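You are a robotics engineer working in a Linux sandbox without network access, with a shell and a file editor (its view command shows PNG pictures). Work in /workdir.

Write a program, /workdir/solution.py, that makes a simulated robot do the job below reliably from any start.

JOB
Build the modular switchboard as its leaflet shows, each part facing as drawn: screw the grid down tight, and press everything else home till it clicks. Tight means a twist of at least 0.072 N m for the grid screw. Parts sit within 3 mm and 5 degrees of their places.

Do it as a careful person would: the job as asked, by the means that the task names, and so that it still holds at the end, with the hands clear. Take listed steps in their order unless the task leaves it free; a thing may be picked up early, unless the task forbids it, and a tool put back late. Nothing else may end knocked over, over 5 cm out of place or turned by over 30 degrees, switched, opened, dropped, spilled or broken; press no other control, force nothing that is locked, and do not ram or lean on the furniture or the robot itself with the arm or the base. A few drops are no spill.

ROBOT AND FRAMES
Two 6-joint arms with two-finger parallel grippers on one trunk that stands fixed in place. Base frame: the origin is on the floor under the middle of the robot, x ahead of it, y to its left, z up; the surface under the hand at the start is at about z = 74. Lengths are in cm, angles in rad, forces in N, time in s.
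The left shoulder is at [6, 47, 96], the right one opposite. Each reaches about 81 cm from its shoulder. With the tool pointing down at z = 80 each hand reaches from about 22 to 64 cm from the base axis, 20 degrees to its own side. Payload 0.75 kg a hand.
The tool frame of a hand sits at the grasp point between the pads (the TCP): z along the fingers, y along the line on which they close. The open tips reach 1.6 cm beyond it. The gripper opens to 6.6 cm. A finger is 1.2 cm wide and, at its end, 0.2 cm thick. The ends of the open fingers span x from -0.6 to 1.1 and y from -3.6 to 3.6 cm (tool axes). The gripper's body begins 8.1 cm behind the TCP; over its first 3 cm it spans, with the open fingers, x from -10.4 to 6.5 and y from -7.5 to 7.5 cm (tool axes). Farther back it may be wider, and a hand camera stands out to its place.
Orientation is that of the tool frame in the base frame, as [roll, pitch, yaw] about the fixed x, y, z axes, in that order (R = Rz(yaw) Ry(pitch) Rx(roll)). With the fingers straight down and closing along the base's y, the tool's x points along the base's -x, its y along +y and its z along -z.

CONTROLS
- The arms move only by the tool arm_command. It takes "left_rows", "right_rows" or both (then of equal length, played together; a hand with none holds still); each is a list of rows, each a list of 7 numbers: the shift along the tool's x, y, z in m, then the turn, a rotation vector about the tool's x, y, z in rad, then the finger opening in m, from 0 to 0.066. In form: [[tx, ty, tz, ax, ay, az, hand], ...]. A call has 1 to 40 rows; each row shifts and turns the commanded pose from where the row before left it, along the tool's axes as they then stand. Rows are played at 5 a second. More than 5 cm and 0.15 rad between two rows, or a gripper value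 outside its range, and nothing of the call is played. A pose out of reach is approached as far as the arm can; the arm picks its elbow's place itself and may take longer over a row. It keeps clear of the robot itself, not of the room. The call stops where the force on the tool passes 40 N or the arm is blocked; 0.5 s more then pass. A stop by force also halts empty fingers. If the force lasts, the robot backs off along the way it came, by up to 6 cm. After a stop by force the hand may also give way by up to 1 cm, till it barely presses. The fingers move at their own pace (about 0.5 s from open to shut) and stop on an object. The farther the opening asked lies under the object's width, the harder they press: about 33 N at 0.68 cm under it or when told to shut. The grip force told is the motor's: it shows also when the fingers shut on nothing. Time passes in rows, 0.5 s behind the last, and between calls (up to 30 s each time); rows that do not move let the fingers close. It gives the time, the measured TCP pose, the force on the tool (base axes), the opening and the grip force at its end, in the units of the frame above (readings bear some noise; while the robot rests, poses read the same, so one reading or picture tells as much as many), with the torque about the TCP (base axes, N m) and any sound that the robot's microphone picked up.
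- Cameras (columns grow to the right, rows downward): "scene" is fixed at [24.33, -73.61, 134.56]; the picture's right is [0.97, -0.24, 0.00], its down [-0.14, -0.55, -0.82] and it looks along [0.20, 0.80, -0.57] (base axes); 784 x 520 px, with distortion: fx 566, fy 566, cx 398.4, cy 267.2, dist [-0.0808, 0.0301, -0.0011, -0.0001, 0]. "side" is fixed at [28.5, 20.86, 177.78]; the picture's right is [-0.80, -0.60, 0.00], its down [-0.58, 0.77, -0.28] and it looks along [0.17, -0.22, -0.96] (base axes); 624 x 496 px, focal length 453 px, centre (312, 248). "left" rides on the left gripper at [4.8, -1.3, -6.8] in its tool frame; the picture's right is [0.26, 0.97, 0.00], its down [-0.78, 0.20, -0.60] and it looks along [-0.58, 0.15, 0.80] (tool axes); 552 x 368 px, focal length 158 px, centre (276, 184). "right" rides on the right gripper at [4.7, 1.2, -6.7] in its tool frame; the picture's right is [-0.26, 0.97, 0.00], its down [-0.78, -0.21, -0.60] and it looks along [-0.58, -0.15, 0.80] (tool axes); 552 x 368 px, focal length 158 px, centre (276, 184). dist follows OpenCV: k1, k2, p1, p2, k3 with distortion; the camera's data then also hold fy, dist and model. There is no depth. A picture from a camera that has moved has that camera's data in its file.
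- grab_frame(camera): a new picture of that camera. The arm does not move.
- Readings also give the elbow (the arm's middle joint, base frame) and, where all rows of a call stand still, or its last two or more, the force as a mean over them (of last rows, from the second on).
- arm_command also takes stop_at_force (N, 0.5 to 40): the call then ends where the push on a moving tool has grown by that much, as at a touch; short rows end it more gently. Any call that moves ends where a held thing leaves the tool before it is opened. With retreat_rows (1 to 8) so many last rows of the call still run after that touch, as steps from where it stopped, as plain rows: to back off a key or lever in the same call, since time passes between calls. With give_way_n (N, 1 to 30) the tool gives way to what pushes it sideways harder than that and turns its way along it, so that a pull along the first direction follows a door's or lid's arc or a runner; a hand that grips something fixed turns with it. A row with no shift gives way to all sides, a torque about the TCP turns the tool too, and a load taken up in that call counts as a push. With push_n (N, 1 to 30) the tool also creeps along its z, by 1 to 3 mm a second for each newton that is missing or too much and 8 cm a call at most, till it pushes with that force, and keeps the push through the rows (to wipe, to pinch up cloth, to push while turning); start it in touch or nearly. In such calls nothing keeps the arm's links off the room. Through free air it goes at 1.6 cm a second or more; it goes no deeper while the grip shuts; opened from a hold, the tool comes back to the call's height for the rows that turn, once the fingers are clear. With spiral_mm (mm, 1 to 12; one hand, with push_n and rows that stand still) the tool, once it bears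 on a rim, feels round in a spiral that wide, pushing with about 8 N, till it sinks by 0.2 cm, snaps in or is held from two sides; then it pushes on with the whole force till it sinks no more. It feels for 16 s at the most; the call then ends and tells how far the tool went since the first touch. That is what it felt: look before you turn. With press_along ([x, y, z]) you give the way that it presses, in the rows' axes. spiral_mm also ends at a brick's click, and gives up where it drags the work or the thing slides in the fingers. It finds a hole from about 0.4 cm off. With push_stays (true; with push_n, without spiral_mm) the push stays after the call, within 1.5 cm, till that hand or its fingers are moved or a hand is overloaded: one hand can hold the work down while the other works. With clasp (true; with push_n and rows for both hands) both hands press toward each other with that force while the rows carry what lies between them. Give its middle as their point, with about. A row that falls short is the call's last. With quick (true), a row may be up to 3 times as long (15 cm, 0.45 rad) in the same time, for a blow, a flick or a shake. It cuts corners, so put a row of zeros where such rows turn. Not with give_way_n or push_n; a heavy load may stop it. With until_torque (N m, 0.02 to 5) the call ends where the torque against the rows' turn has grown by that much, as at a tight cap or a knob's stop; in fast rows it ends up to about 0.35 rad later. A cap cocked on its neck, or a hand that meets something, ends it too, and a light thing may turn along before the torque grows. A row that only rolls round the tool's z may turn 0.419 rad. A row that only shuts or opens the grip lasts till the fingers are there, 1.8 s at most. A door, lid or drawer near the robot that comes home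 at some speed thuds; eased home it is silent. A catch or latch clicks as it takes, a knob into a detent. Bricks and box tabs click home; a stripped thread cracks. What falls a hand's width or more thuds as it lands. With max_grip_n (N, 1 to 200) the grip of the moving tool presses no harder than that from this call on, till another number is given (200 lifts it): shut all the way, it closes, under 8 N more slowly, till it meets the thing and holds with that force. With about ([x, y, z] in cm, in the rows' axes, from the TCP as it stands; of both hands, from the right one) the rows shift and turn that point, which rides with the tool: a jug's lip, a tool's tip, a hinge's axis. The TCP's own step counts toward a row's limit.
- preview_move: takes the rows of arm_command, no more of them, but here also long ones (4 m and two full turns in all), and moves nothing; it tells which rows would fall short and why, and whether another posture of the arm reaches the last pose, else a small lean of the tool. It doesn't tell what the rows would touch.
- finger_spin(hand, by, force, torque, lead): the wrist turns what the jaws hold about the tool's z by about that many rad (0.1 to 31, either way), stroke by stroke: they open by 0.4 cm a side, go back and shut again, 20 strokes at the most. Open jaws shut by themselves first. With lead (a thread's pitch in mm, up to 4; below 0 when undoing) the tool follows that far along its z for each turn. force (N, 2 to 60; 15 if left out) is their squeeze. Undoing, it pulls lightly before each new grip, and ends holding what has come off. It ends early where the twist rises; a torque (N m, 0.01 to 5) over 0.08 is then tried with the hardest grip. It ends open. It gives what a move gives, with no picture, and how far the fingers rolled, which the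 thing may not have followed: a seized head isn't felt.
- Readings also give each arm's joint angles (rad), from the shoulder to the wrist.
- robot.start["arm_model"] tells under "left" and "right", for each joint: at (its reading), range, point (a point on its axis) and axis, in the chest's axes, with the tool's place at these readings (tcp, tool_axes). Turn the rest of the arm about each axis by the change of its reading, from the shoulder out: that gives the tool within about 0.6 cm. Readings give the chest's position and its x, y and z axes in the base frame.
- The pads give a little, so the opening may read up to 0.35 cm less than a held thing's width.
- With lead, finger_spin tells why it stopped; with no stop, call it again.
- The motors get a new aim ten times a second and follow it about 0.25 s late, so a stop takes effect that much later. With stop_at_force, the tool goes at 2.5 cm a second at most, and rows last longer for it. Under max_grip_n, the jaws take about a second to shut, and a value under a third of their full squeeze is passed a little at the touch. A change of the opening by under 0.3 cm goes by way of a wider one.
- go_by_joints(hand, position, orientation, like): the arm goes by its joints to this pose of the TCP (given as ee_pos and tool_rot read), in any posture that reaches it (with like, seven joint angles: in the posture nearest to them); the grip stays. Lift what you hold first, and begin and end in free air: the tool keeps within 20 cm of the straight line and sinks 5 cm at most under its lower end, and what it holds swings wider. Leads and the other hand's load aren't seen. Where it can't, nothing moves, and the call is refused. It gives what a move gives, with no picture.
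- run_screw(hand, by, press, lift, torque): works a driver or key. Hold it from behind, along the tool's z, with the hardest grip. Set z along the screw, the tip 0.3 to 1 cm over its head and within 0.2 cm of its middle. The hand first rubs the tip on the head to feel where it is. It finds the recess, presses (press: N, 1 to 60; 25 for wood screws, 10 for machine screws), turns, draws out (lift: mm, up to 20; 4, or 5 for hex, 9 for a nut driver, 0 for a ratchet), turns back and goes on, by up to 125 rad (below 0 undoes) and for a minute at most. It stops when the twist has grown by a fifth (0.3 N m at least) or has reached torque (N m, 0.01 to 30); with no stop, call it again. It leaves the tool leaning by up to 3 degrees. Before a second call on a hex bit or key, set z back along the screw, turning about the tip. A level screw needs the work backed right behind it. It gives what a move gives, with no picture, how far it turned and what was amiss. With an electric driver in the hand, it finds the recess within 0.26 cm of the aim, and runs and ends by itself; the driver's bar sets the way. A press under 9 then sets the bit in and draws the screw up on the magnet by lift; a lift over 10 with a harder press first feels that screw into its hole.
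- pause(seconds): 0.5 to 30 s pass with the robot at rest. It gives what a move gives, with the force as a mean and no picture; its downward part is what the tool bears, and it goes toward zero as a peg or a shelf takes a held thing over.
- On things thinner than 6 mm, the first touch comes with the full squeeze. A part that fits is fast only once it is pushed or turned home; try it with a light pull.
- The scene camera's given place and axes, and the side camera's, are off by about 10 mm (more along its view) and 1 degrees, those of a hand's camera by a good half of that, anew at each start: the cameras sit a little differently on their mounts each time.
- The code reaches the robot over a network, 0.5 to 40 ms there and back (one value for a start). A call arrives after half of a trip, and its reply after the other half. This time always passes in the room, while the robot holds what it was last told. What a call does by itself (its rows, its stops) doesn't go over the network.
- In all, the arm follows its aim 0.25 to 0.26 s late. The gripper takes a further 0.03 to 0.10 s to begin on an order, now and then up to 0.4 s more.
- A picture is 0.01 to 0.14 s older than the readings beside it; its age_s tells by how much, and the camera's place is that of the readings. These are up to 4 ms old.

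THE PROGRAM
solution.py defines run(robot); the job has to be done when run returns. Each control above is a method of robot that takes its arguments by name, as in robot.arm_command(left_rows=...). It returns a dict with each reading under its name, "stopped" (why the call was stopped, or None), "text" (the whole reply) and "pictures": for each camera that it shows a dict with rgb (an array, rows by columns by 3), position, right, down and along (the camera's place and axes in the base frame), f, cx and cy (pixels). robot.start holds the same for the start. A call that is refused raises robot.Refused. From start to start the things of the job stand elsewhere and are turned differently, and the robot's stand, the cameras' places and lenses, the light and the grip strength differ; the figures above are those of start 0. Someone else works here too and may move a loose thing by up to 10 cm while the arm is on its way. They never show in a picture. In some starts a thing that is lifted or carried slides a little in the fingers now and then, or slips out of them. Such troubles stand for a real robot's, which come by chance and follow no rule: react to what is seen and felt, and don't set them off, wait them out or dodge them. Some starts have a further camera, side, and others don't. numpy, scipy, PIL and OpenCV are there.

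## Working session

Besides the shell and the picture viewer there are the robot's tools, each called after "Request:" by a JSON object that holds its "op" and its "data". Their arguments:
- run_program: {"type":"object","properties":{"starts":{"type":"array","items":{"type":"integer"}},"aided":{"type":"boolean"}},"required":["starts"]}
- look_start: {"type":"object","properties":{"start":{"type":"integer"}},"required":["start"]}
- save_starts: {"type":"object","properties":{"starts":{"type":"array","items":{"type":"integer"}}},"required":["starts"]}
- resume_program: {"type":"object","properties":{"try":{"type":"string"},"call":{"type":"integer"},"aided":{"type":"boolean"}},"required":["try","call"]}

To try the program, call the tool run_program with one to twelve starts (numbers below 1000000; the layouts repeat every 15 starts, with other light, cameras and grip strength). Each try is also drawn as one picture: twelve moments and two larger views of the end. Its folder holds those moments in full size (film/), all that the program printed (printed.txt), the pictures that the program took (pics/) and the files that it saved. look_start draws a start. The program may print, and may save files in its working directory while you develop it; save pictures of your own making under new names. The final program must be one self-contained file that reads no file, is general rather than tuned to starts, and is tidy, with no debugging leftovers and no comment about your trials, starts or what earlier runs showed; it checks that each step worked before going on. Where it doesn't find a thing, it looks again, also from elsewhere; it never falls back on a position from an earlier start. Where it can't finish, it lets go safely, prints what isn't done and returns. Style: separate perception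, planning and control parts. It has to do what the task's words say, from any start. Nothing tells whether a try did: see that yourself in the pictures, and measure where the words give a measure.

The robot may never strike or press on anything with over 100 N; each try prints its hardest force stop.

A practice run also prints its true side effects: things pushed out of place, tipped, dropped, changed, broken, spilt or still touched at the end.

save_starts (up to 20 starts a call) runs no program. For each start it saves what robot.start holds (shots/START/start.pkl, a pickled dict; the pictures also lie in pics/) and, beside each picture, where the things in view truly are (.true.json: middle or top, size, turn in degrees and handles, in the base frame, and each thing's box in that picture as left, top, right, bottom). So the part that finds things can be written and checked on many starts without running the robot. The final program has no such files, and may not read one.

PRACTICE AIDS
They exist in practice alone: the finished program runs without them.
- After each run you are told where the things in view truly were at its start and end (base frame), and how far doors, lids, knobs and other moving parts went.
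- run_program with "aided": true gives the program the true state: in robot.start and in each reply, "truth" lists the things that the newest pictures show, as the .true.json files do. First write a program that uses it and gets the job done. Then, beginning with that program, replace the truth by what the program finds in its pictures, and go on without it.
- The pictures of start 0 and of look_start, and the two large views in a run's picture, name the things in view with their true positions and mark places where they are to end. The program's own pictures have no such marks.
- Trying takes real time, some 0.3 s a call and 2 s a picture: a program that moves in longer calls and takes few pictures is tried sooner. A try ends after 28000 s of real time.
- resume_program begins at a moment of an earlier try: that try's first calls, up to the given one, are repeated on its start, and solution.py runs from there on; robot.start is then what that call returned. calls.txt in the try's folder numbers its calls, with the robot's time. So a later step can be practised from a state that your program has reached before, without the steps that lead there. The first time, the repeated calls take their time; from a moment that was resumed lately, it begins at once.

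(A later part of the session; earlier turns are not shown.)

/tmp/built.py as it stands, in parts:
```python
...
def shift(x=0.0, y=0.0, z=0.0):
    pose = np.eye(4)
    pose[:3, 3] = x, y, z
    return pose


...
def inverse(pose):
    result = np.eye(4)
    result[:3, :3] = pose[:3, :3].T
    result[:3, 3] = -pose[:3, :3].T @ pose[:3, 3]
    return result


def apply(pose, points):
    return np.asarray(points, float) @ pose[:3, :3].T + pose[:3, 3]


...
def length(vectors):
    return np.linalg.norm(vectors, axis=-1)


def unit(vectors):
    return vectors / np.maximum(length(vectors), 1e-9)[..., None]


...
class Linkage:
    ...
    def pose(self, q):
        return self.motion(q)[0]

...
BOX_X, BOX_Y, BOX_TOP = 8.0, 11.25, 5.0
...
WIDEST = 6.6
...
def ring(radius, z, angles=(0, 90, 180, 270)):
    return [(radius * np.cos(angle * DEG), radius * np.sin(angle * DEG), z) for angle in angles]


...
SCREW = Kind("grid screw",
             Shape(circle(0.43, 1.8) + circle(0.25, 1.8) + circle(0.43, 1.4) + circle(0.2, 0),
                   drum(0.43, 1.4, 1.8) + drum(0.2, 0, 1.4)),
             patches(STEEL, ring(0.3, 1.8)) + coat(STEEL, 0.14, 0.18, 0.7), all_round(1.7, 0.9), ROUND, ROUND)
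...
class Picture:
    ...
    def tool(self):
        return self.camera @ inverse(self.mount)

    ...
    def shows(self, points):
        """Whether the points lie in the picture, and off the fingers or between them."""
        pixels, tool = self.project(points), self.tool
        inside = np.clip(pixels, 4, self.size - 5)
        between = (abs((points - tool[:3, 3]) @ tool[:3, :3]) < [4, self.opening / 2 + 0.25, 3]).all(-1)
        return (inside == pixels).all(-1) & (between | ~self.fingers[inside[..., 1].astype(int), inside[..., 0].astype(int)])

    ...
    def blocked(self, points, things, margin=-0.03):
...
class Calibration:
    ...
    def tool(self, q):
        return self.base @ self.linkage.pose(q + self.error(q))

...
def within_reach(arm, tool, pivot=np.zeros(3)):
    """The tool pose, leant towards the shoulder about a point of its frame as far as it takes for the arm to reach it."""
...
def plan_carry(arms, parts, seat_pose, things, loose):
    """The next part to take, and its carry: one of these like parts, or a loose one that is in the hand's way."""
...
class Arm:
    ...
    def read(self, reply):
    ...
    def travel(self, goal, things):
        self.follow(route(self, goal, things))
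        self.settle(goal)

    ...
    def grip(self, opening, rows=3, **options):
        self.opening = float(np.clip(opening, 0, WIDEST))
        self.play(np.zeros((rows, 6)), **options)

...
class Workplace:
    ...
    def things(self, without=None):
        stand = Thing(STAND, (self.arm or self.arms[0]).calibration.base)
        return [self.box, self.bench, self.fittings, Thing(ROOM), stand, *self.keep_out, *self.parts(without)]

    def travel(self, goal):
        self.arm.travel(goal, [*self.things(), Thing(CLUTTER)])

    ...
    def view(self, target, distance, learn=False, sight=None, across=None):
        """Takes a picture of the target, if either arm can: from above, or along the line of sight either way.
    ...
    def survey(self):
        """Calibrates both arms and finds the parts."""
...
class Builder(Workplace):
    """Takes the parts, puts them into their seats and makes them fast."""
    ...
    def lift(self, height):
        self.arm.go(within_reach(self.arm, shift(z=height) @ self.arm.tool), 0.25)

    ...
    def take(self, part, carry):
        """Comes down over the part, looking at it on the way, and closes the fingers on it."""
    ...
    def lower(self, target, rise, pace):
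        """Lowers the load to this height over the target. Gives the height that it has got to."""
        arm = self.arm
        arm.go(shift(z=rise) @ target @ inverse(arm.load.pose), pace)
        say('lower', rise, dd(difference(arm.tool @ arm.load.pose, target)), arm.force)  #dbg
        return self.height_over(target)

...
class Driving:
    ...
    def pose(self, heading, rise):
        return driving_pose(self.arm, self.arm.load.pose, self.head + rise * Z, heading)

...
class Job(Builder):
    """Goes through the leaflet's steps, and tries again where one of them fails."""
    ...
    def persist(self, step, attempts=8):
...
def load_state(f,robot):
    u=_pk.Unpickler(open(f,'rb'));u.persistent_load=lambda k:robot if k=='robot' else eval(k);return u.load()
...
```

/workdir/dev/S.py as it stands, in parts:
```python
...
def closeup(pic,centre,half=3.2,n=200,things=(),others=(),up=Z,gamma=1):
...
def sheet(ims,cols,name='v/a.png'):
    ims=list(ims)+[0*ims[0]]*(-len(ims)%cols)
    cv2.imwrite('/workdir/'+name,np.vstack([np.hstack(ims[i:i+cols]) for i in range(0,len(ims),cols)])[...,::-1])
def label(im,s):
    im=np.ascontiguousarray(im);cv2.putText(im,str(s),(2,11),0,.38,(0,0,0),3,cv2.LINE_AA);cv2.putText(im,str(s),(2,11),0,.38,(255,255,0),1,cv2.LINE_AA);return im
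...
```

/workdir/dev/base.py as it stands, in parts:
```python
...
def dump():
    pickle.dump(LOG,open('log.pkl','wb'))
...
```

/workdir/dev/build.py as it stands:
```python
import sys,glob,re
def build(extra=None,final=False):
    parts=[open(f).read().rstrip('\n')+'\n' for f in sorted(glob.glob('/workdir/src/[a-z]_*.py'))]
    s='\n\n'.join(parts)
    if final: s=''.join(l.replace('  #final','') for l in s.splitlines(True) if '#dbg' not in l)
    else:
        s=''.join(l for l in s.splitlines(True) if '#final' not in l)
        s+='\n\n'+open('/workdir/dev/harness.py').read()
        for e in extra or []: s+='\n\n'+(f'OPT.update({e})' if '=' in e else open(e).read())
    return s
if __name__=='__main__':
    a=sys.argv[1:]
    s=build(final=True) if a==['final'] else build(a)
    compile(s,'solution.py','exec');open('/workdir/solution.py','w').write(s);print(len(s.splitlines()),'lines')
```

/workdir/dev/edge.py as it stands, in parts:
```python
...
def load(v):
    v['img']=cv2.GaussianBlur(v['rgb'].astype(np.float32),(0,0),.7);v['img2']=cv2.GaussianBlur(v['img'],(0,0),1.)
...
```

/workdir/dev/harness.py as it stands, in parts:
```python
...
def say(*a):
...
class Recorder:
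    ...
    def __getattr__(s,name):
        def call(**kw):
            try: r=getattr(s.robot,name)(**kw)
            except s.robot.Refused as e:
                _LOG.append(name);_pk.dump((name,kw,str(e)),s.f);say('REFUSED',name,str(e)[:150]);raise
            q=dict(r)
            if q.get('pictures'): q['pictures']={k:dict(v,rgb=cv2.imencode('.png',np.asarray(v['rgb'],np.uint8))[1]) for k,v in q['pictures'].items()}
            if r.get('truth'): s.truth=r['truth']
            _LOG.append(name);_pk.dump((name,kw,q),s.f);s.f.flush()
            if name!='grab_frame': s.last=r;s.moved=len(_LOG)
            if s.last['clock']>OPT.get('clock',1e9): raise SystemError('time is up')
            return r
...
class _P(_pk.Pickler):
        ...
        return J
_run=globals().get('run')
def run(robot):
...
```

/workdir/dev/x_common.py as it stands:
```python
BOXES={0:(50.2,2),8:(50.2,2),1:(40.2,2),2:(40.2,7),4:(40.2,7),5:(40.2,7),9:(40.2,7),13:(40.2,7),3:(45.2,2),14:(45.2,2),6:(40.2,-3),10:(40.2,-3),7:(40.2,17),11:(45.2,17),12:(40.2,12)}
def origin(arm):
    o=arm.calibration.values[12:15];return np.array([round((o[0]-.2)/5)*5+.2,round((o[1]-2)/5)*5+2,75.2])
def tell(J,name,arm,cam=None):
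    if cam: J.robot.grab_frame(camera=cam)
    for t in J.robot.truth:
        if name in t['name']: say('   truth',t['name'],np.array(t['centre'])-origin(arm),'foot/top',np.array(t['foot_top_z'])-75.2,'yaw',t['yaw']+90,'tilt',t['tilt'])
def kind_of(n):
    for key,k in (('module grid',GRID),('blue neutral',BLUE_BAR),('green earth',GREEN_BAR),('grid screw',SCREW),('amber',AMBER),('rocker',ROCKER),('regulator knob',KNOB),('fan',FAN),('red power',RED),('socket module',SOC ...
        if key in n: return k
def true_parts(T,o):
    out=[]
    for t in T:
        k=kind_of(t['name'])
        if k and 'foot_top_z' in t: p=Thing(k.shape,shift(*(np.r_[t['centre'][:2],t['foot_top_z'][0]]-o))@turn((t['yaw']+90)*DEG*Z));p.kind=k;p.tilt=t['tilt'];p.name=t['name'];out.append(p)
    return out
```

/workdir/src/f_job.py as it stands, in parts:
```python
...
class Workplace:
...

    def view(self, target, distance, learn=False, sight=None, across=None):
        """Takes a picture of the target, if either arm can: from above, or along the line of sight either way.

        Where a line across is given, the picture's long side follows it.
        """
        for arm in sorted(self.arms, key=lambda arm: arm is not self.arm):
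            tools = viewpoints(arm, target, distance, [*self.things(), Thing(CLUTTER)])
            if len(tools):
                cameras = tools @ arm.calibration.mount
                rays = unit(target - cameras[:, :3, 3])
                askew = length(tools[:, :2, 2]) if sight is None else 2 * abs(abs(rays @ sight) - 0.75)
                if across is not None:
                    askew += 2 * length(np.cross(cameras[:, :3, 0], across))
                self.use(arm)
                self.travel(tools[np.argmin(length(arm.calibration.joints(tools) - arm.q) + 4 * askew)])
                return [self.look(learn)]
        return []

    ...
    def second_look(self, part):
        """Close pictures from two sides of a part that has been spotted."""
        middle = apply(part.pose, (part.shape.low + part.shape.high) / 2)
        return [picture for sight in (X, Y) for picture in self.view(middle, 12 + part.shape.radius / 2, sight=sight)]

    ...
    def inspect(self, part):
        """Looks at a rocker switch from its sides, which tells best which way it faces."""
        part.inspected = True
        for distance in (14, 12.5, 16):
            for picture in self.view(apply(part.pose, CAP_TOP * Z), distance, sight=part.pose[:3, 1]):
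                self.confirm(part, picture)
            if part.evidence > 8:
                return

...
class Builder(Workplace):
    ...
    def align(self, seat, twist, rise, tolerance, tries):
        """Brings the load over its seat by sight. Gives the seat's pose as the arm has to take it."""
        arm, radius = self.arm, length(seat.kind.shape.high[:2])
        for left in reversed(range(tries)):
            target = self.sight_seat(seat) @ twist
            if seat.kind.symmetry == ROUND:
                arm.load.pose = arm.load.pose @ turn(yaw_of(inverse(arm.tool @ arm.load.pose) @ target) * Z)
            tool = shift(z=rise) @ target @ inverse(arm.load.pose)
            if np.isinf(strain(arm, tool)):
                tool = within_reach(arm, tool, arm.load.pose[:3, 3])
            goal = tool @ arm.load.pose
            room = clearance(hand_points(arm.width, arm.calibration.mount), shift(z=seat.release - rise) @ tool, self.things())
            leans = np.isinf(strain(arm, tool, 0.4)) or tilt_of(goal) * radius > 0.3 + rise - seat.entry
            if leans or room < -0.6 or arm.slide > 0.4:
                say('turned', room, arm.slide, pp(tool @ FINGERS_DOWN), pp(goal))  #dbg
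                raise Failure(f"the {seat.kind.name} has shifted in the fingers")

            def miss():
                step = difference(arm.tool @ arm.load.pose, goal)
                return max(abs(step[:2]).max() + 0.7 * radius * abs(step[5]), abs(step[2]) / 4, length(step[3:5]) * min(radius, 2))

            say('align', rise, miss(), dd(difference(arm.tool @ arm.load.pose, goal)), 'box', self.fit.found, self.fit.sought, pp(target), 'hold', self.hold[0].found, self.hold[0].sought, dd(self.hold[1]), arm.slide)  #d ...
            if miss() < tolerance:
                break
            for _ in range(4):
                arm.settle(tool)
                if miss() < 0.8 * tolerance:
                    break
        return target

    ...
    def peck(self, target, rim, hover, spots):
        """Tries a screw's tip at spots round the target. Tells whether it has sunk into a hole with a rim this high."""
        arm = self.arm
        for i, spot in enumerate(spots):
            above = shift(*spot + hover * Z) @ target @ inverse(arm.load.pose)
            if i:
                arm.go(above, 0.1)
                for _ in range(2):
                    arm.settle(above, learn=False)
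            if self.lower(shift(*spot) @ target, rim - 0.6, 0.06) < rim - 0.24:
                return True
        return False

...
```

```bash
cd /workdir && cat > /tmp/a.py <<'EOF'
from dev.ed import sub
sub('f','''    def view(self, target, distance, learn=False, sight=None, across=None):
...
        """
''','''    def view(self, target, distance, learn=False, sides=(), across=None):
        """Takes a picture of the target, if either arm can: from above, or slanted by one of the given sides.

        Where a line across is given, the picture's long side follows it.
        """
''')
sub('f','''                rays = unit(target - cameras[:, :3, 3])
                askew = length(tools[:, :2, 2]) if sight is None else 2 * abs(abs(rays @ sight) - 0.75)
''','''                slants = unit(cameras[:, :3, 3] - target) * [1, 1, 0]
                askew = 2 * np.min([length(slants - side) for side in sides], 0) if sides else length(tools[:, :2, 2])
''')
sub('f','''for sight in (X, Y) for picture in self.view(middle, 12 + part.shape.radius / 2, sight=sight)]''',
 '''for side in (0.7 * X, 0.7 * Y)
                for picture in self.view(middle, 12 + part.shape.radius / 2, sides=(side, -side))]''')
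sub('f','''        part.inspected = True
''','''        part.inspected, side = True, 0.75 * part.pose[:3, 1]
''')
sub('f','distance, sight=part.pose[:3, 1]):','distance, sides=(side, -side)):')
sub('f','''            if self.lower(shift(*spot) @ target, rim - 0.6, 0.06) < rim - 0.24:
                return True
''','''            height = self.lower(shift(*spot) @ target, rim - 0.55, 0.06)
            if height < rim - 0.24:
                return True
            rim = min(rim, height + 0.04)  # each peck may push the screw up between the fingers
''')
sub('f','arm.slide > 0.4:','arm.slide > (0.3 if seat.kind is SCREW else 0.4):')
EOF
python3 - < /tmp/a.py
python3 - <<'EOF'
p='/workdir/dev/harness.py';s=open(p).read()
s=s.replace("""        def call(**kw):
            try: r=getattr(s.robot,name)(**kw)
""","""        def call(**kw):
            key=next((k for k in kw if k.endswith('_rows')),None);drop=name=='arm_command' and OPT.get('armed') and len(kw[key])>7
            if drop:
                rows=[list(x) for x in kw[key]];k=int(OPT['dice'].integers(0,len(rows)-2));w=OPT.pop('armed')
                for x in rows[k:]: x[6]=min(w+1.2,6.6)/100
                kw[key]=rows[:k+4]+[[0]*6+[rows[-1][6]]]*3;say('DROP at row',k,'of',len(rows))
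            try:
                r=getattr(s.robot,name)(**kw)
                if drop: r=dict(r,stopped='dev drop')
""")
s=s.replace("_run=globals().get('run')","""_take=Builder.take
def _take_and_drop(J,part,carry):
    _take(J,part,carry);OPT.setdefault('dice',np.random.default_rng(int(abs(J.arms[0].robot.start['pictures']['scene']['position'][0])*1000)+OPT.get('seed',0)))
    if OPT['dice'].random()<OPT.get('drop',0) and part.kind not in OPT.setdefault('dropped',[]): OPT['armed']=J.arm.width;OPT['dropped'].append(part.kind)
Builder.take=_take_and_drop
_run=globals().get('run')""")
open(p,'w').write(s)
EOF
cat > dev/x_drop.py <<'EOF'
def experiment(robot):
    J=Job(robot);J.survey();OPT['drop']=0
    rng=np.random.default_rng(int(abs(robot.start['pictures']['scene']['position'][1])*1000))
    grid=rng.random()<.5
    if grid: J.persist(functools.partial(J.install,J.seats[2]))
    order=[0,1,3,4,16]+list(rng.permutation(range(5,15))[:4]);order=list(rng.permutation(order))+[15 if grid else 2]
    for n,i in enumerate(order):
        seat=J.seats[i];OPT['drop']=1;OPT['dropped']=[];J.lost.clear()
        try:
            part,carry=plan_carry(J.arms,[p for p in J.loose if p.kind is seat.kind],shift(z=seat.release)@seat.pose,J.things(),J.loose)
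            J.take(part,carry)
            J.travel(within_reach(J.arm,shift(z=(seat.entry+1.5) if carry.final else 1)@carry.goal@inverse(carry.held)))
        except (Failure,IndexError) as f: say('F',f)
        OPT.pop('armed',0)
        if not J.arm.load: continue
        kind=J.arm.load.kind;at=J.arm.tool[:3,3].copy();J.arm.grip(0);J.arm.load=None
        try:
            J.lift(max((14 if kind.plate else 8)-at[2],0.1));J.arm.opening=WIDEST
            target=np.r_[at[:2],5 if (abs(at[:2])<[BOX_X,BOX_Y]).all() else 2];P=[];T=[]
            for side in ring(.55,0):
                P+=J.view(target,26 if kind.plate else 17,sides=(np.array(side),));T+=robot.truth
        except Failure as f: say('F',f);continue
        with open(f'drop{n}.pkl','wb') as f: _P(f).dump((kind,at,P,J.things(),T,J))
        say('SAVED',n,kind.name,at,{tuple(t['centre']) for t in T if kind.name.split()[-1] in t['name']})
EOF
python3 dev/build.py dev/x_drop.py clock=1500
```

```text
2850 lines
```

Request:
{"op": "run_program", "data": {"starts": [1,2,3,6,12,4], "aided": true}}

```text
start 1: the program ran to its end; ended at 663 s after 412 calls; force stops 0; side effects: none; picture: runs/061_start1/film.png
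truly, at the start (base frame, cm): grey module grid middle [36.2, 29.0, 77.6], turned -90.0 degrees; blue neutral bar middle [52.2, -18.5, 75.9], turned -90.0 degrees; green earth bar middle [57.2, -18.5, 75.9], turned -90.0 degrees; grid screw middle [46.6, -26.8, 76.1], turned 159.0 degrees; grid screw middle [54.9, -10.8, 76.1], turned 31.0 degrees; amber indicator module middle [36.4, -33.0, 76.9], turned 134.0 degrees; white rocker switch middle [30.6, -13.4, 76.9], turned -138.0 degrees; white rocker switch middle [40.0, -27.4, 76.9], turned -90.0 degrees; white rocker switch middle [26.7, -6.2, 75.7], turned -2.0 degrees; fan regulator middle [51.6, -26.8, 77.4], turned -89.0 degrees; red power switch middle [32.5, -27.4, 76.9], turned -90.0 degrees; socket module middle [42.3, -20.7, 76.9], turned -10.0 degrees; cream blank module middle [29.3, -36.9, 76.9], turned 103.0 degrees; white rocker switch middle [43.4, -14.3, 76.9], turned -132.0 degrees; grey bell push middle [33.8, -22.0, 76.9], turned 25.0 degrees; white cover plate middle [51.8, 29.0, 77.7], turned -90.0 degrees
truly, at the end (base frame, cm): grey module grid middle [39.4, 8.4, 80.4], turned -92.0 degrees; blue neutral bar middle [50.1, -13.7, 75.9], turned -91.0 degrees; green earth bar middle [57.5, -18.4, 75.9], turned -91.0 degrees; grid screw middle [45.4, -25.3, 75.5], turned 124.0 degrees; grid screw middle [48.9, -10.5, 75.5], turned -23.0 degrees; amber indicator module middle [36.4, -33.0, 76.9], turned 134.0 degrees; white rocker switch middle [37.2, -3.3, 76.9], turned 171.0 degrees; white rocker switch middle [40.0, -27.4, 76.9], turned -90.0 degrees; white rocker switch middle [26.6, -6.2, 75.7], turned -2.0 degrees; fan regulator middle [51.6, -26.7, 77.4], turned -89.0 degrees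; red power switch middle [34.4, -11.8, 76.9], turned -86.0 degrees; socket module middle [42.3, -20.7, 76.9], turned -9.0 degrees; cream blank module middle [29.3, -36.9, 76.9], turned 103.0 degrees; white rocker switch middle [43.4, -14.3, 76.9], turned -132.0 degrees; grey bell push middle [33.8, -22.0, 76.9], turned 25.0 degrees; white cover plate middle [51.8, 29.0, 77.7], turned -90.0 degrees

start 2: the program ran to its end; ended at 718 s after 422 calls; force stops 0; side effects: none; picture: runs/061_start2/film.png
truly, at the start (base frame, cm): grey module grid middle [36.2, 34.0, 77.6], turned -90.0 degrees; blue neutral bar middle [49.0, -8.7, 75.9], turned -26.0 degrees; green earth bar middle [57.2, -13.5, 75.9], turned -90.0 degrees; grid screw middle [55.9, -4.9, 76.1], turned -17.0 degrees; grid screw middle [51.7, -27.5, 76.1], turned 11.0 degrees; amber indicator module middle [29.7, -4.2, 76.9], turned 1.0 degrees; white rocker switch middle [46.8, -15.8, 76.9], turned 17.0 degrees; white rocker switch middle [38.6, -23.8, 76.9], turned -100.0 degrees; white rocker switch middle [30.1, -30.6, 76.9], turned -177.0 degrees; fan regulator middle [39.5, -15.4, 77.4], turned 30.0 degrees; red power switch middle [32.5, -22.4, 76.9], turned -90.0 degrees; socket module middle [31.2, -16.7, 76.9], turned -55.0 degrees; cream blank module middle [35.8, -31.4, 76.9], turned -138.0 degrees; white rocker switch middle [38.8, -8.3, 76.9], turned 104.0 degrees; grey bell push middle [28.5, 17.0, 76.9], turned 129.0 degrees; white cover plate middle [51.8, 34.0, 77.7], turned -90.0 degrees
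truly, at the end (base frame, cm): grey module grid middle [36.8, 28.8, 78.0], turned -91.0 degrees; blue neutral bar middle [49.0, -8.8, 75.9], turned -26.0 degrees; green earth bar middle [57.4, -13.5, 75.9], turned -90.0 degrees; grid screw middle [56.0, -5.1, 76.1], turned -17.0 degrees; grid screw middle [42.2, 8.6, 76.1], turned 171.0 degrees; amber indicator module middle [44.6, 6.8, 76.9], turned -89.0 degrees; white rocker switch middle [46.8, -15.8, 76.9], turned 17.0 degrees; white rocker switch middle [35.4, -10.1, 76.3], turned 120.0 degrees; white rocker switch middle [30.1, -30.6, 76.9], turned -177.0 degrees; fan regulator middle [39.5, -15.4, 77.4], turned 30.0 degrees; red power switch middle [32.5, -22.4, 76.9], turned -90.0 degrees; socket module middle [31.2, -16.7, 76.9], turned -55.0 degrees; cream blank module middle [35.8, -31.4, 76.9], turned -138.0 degrees; white rocker switch middle [39.2, 8.4, 76.9], turned -15.0 degrees; grey bell push middle [42.3, 2.0, 76.9], turned -109.0 degrees; white cover plate middle [51.8, 34.0, 77.7], turned -90.0 degrees

start 3: the program ran to its end; ended at 700 s after 413 calls; force stops 0; side effects: none; picture: runs/061_start3/film.png
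truly, at the start (base frame, cm): grey module grid middle [41.2, 29.0, 77.6], turned -90.0 degrees; blue neutral bar middle [33.5, 0.5, 75.9], turned -97.0 degrees; green earth bar middle [62.2, -18.5, 75.9], turned -90.0 degrees; grid screw middle [44.7, -27.7, 76.1], turned 43.0 degrees; grid screw middle [61.9, -38.3, 76.1], turned -48.0 degrees; amber indicator module middle [34.9, -19.5, 76.9], turned -159.0 degrees; white rocker switch middle [57.5, -11.7, 76.9], turned -68.0 degrees; white rocker switch middle [57.2, -18.7, 76.9], turned -156.0 degrees; white rocker switch middle [37.5, -33.6, 76.9], turned -90.0 degrees; fan regulator middle [54.1, -32.8, 77.4], turned -177.0 degrees; red power switch middle [39.8, -15.9, 76.9], turned -7.0 degrees; socket module middle [53.2, -25.5, 76.9], turned -90.0 degrees; cream blank module middle [46.1, -37.3, 76.9], turned 116.0 degrees; white rocker switch middle [47.9, -14.8, 76.9], turned -163.0 degrees; grey bell push middle [35.4, -26.6, 76.9], turned -112.0 degrees; white cover plate middle [56.8, 29.0, 77.7], turned -90.0 degrees
truly, at the end (base frame, cm): grey module grid middle [45.2, 2.1, 79.5], turned -90.0 degrees; blue neutral bar middle [33.5, 0.5, 75.9], turned -97.0 degrees; green earth bar middle [62.2, -18.5, 75.9], turned -90.0 degrees; grid screw middle [44.8, -27.6, 76.1], turned 43.0 degrees; grid screw middle [59.3, -30.0, 75.5], turned 16.0 degrees; amber indicator module middle [40.2, -7.3, 81.8], turned -141.0 degrees; white rocker switch middle [57.5, -11.7, 76.9], turned -68.0 degrees; white rocker switch middle [56.1, -19.9, 76.9], turned -143.0 degrees; white rocker switch middle [37.5, -33.6, 76.9], turned -90.0 degrees; fan regulator middle [54.1, -32.8, 77.4], turned -177.0 degrees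; red power switch middle [39.8, -15.9, 76.9], turned -7.0 degrees; socket module middle [46.2, -6.3, 81.7], turned -93.0 degrees; cream blank module middle [46.2, -37.3, 76.9], turned 116.0 degrees; white rocker switch middle [47.9, -14.8, 76.9], turned -163.0 degrees; grey bell push middle [39.6, -11.6, 76.9], turned -101.0 degrees; white cover plate middle [54.1, 22.9, 78.3], turned -89.0 degrees

start 6: the program ran to its end; ended at 652 s after 408 calls; force stops 0; side effects: module switch on the floor; picture: runs/061_start6/film.png
truly, at the start (base frame, cm): grey module grid middle [36.2, 24.0, 77.6], turned -90.0 degrees; blue neutral bar middle [53.6, -17.1, 75.9], turned -177.0 degrees; green earth bar middle [57.2, -23.5, 75.9], turned -90.0 degrees; amber indicator module middle [31.3, -40.6, 76.9], turned -34.0 degrees; white rocker switch middle [33.7, -18.2, 76.9], turned 67.0 degrees; white rocker switch middle [40.0, -32.4, 76.9], turned -90.0 degrees; white rocker switch middle [29.9, -27.0, 76.9], turned 84.0 degrees; fan regulator middle [48.8, -39.3, 77.4], turned 155.0 degrees; red power switch middle [32.5, -32.4, 76.9], turned -90.0 degrees; socket module middle [49.0, -31.3, 76.9], turned 24.0 degrees; cream blank module middle [37.1, -26.5, 76.9], turned -30.0 degrees; white rocker switch middle [52.2, -22.0, 76.9], turned 146.0 degrees; grey bell push middle [46.1, -22.3, 76.9], turned -11.0 degrees; white cover plate middle [51.8, 24.0, 77.7], turned -90.0 degrees; black regulator knob middle [55.7, -39.5, 75.9], turned 90.0 degrees; wooden wall box middle [40.2, -3.0, 77.7], turned -90.0 degrees
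truly, at the end (base frame, cm): grey module grid middle [38.8, 6.5, 80.4], turned -92.0 degrees; blue neutral bar middle [52.8, -13.5, 76.1], turned 172.0 degrees; green earth bar middle [53.2, -19.2, 75.9], turned -92.0 degrees; grid screw middle [42.5, -2.5, 76.1], turned 109.0 degrees; grid screw middle [43.9, -12.7, 79.6], turned -133.0 degrees; amber indicator module middle [31.3, -40.6, 76.9], turned -34.0 degrees; white rocker switch middle [-11.7, -39.7, 2.2], turned -140.0 degrees; white rocker switch middle [40.0, -32.4, 76.9], turned -90.0 degrees; white rocker switch middle [29.9, -27.0, 76.9], turned 85.0 degrees; fan regulator middle [48.8, -39.3, 77.4], turned 155.0 degrees; red power switch middle [32.5, -32.4, 76.9], turned -90.0 degrees; socket module middle [42.5, -18.9, 76.9], turned -35.0 degrees; cream blank module middle [36.0, -22.5, 76.3], turned -173.0 degrees; white rocker switch middle [41.9, 1.9, 77.5], turned -98.0 degrees; grey bell push middle [48.6, -22.8, 76.3], turned -12.0 degrees; white cover plate middle [51.8, 24.0, 77.7], turned -90.0 degrees

start 12: the program ran to its end; ended at 720 s after 418 calls; force stops 0; side effects: none; picture: runs/061_start12/film.png
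truly, at the start (base frame, cm): grey module grid middle [36.2, 39.0, 77.6], turned -90.0 degrees; blue neutral bar middle [52.2, -8.5, 75.9], turned -90.0 degrees; green earth bar middle [57.2, -8.5, 75.9], turned -90.0 degrees; grid screw middle [38.6, -28.3, 76.1], turned 46.0 degrees; amber indicator module middle [39.2, -22.6, 76.9], turned 93.0 degrees; white rocker switch middle [26.4, 5.7, 75.7], turned -9.0 degrees; white rocker switch middle [40.0, -17.4, 76.9], turned -90.0 degrees; white rocker switch middle [30.9, -22.8, 76.9], turned -63.0 degrees; fan regulator middle [48.5, -19.7, 77.4], turned -122.0 degrees; red power switch middle [32.5, -17.4, 76.9], turned -90.0 degrees; socket module middle [32.0, -10.4, 76.9], turned 53.0 degrees; cream blank module middle [28.6, -3.5, 76.9], turned 44.0 degrees; white rocker switch middle [40.2, -9.4, 76.9], turned -89.0 degrees; grey bell push middle [43.7, -5.0, 76.9], turned 71.0 degrees; white cover plate middle [51.8, 39.0, 77.7], turned -90.0 degrees; black regulator knob middle [55.7, -24.5, 75.9], turned 90.0 degrees
truly, at the end (base frame, cm): grey module grid middle [38.0, 26.1, 80.0], turned -92.0 degrees; blue neutral bar middle [52.5, -8.3, 75.9], turned -95.0 degrees; green earth bar middle [57.2, -8.5, 75.9], turned -90.0 degrees; grid screw middle [49.8, -5.6, 75.5], turned 35.0 degrees; grid screw middle [39.6, -24.4, 75.5], turned 2.0 degrees; amber indicator module middle [33.6, -3.6, 76.9], turned 157.0 degrees; white rocker switch middle [29.0, 7.0, 76.9], turned 36.0 degrees; white rocker switch middle [40.0, -17.4, 76.9], turned -90.0 degrees; white rocker switch middle [30.9, -22.8, 76.9], turned -63.0 degrees; fan regulator middle [48.5, -19.7, 77.4], turned -122.0 degrees; red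 power switch middle [32.5, -17.4, 76.9], turned -90.0 degrees; socket module middle [36.0, -8.2, 76.9], turned 41.0 degrees; cream blank module middle [28.6, -3.5, 76.9], turned 44.0 degrees; white rocker switch middle [40.6, -9.8, 76.9], turned -83.0 degrees; grey bell push middle [43.3, -4.7, 76.9], turned 68.0 degrees; white cover plate middle [51.8, 39.0, 77.7], turned -90.0 degrees

start 4: the program ran to its end; ended at 643 s after 368 calls; force stops 0; side effects: none; picture: runs/061_start4/film.png
truly, at the start (base frame, cm): grey module grid middle [36.2, 34.0, 77.6], turned -90.0 degrees; blue neutral bar middle [54.1, -9.3, 75.9], turned 136.0 degrees; green earth bar middle [58.6, -23.3, 75.9], turned -91.0 degrees; grid screw middle [58.1, -32.1, 76.1], turned 111.0 degrees; grid screw middle [52.5, -17.4, 76.1], turned -160.0 degrees; amber indicator module middle [42.1, -14.2, 76.9], turned 93.0 degrees; white rocker switch middle [32.5, -10.0, 76.9], turned -90.0 degrees; white rocker switch middle [40.0, -22.4, 76.9], turned -90.0 degrees; white rocker switch middle [29.9, -27.6, 76.9], turned -125.0 degrees; fan regulator middle [48.2, -28.0, 77.4], turned -90.0 degrees; red power switch middle [32.5, -22.4, 76.9], turned -90.0 degrees; socket module middle [48.2, -20.5, 76.9], turned -90.0 degrees; cream blank module middle [41.5, -26.6, 76.9], turned -74.0 degrees; white rocker switch middle [40.0, -10.0, 76.9], turned -90.0 degrees; grey bell push middle [32.5, -16.2, 76.9], turned -90.0 degrees; white cover plate middle [51.8, 34.0, 77.7], turned -90.0 degrees
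truly, at the end (base frame, cm): grey module grid middle [36.4, 34.0, 77.6], turned -90.0 degrees; blue neutral bar middle [54.4, -11.3, 75.9], turned -166.0 degrees; green earth bar middle [58.6, -23.3, 75.9], turned -91.0 degrees; grid screw middle [47.0, -2.0, 80.1], turned 122.0 degrees; grid screw middle [47.1, -11.8, 75.5], turned 177.0 degrees; amber indicator module middle [42.1, -14.5, 76.9], turned 101.0 degrees; white rocker switch middle [37.4, -8.9, 76.9], turned 141.0 degrees; white rocker switch middle [40.0, -22.4, 76.9], turned -90.0 degrees; white rocker switch middle [29.9, -27.6, 76.9], turned -125.0 degrees; fan regulator middle [47.2, -20.2, 77.4], turned -90.0 degrees; red power switch middle [32.5, -22.4, 76.9], turned -90.0 degrees; socket module middle [43.4, -8.8, 76.9], turned -74.0 degrees; cream blank module middle [41.5, -26.6, 76.9], turned -74.0 degrees; white rocker switch middle [40.0, -12.0, 76.3], turned -81.0 degrees; grey bell push middle [32.5, -16.2, 76.9], turned -90.0 degrees; white cover plate middle [51.8, 34.0, 77.7], turned -90.0 degrees
```

```bash
cd /workdir; sed -n 1,18p dev/S.py | cut -c1-200; sed -n 103,116p dev/S.py | cut -c1-220; cat > dev/D.py <<'EOF'
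from dev.S import *
import dev.S as S;S._SAY[0]=''
import glob
def drops(pattern='06*'):
    for f in sorted(glob.glob(f'/workdir/runs/{pattern}/drop*.pkl')):
        kind,at,P,things,T,J=load_state(f,None);n=int(f.split('start')[1].split('/')[0]);o=np.r_[BOXES[n%15],75.2]
        key={'fan regulator':'fan regulator','regulator knob':'knob','socket':'socket'}.get(kind.name,kind.name)
        cs=np.array([t['centre'] for t in T if key in t['name']]).reshape(-1,3)-o
        cs=np.array([c for c in cs if not any(isinstance(t,Part) and t.kind is kind and length(apply(t.pose,(t.shape.low+t.shape.high)/2)-c)<.6 for t in things)]).reshape(-1,3)
        c=cs[length(cs[:,:2]-at[:2]).argmin()] if len(cs) else None
        yield f"{n}.{f.split('drop')[1][:-4]}",kind,at,P,things,c,J
EOF
cat > /tmp/a.py <<'EOF'
from dev.D import *
ims=[]
for tag,kind,at,P,things,c,J in drops():
    if c is None: print(tag,kind.name,'no truth',at);c=np.r_[at[:2],1]
    p=max(P,key=lambda p:p.shows(c[None])[0]*(1+(not p.blocked(c[None],things)[0]))/length(p.eye-c))
    ims.append(label(closeup(p,c,15 if kind.plate else 4,150),f'{tag} {length(c[:2]-at[:2]):.0f}'))
sheet(ims,10)
EOF
python3 - < /tmp/a.py
```

```text
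import sys,pickle,json,glob,time,linecache
sys.path.insert(0,'/workdir')
from dev.build import build
from dev.mont import mont
_src=build();open('/tmp/built.py','w').write(_src)
exec(compile(_src,'/tmp/built.py','exec'))
class Lazy(dict):
    def __getitem__(s,k):
        v=dict.__getitem__(s,k)
        return cv2.imdecode(v,1) if k=='rgb' and v.ndim<3 else v
def readlog(run,_=None):
    f=open(glob.glob(f'/workdir/runs/{run}*/log.pkl')[0] if '_' not in run else f'/workdir/runs/{run}/log.pkl','rb');out=[]
    while True:
        try: n,kw,r=pickle.load(f)
        except EOFError: return out
        if n!='start' and isinstance(r,dict):
            if r.get('pictures'): r['pictures']={k:Lazy(v) for k,v in r['pictures'].items()}
        out.append((n,kw,r))
def closeup(pic,centre,half=3.2,n=200,things=(),others=(),up=Z,gamma=1):
    a=unit(np.array(centre,float)-pic.eye);r=unit(np.cross(a,up+[1e-3,0,0]));d=np.cross(a,r);D=length(centre-pic.eye)
    g=lattice(*[np.linspace(-half,half,n)]*2);px=pic.project(centre+g[:,:1]*d+g[:,1:]*r).reshape(n,n,2).astype(np.float32)
    im=cv2.remap(pic.raw if hasattr(pic,'raw') else np.clip(pic.rgb,0,255).astype(np.uint8),px,None,cv2.INTER_CUBIC)
    if gamma!=1: im=(255*(im/255.)**gamma).astype(np.uint8)
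    for t in things:
        q=edge_points(pic,t,[o for o in (*things,*others) if o is not t],2)[0]-pic.eye
        for v in (np.c_[q@r,q@d]/(q@a)[:,None]*D/half+1)*(n-1)/2: cv2.circle(im,tuple(np.round(v*16).astype(int)),10,(0,255,255),-1,cv2.LINE_AA,4)
    return im
def sheet(ims,cols,name='v/a.png'):
    ims=list(ims)+[0*ims[0]]*(-len(ims)%cols)
    cv2.imwrite('/workdir/'+name,np.vstack([np.hstack(ims[i:i+cols]) for i in range(0,len(ims),cols)])[...,::-1])
def label(im,s):
    im=np.ascontiguousarray(im);cv2.putText(im,str(s),(2,11),0,.38,(0,0,0),3,cv2.LINE_AA);cv2.putText(im,str(s),(2,11),0,.38,(255,255,0),1,cv2.LINE_AA);return im
1.8 regulator knob no truth [ 3.3  -4.54 10.86]
2.1 regulator knob no truth [ 3.77 -8.86 10.54]
3.2 regulator knob no truth [ 14.49 -33.82   9.96]
```

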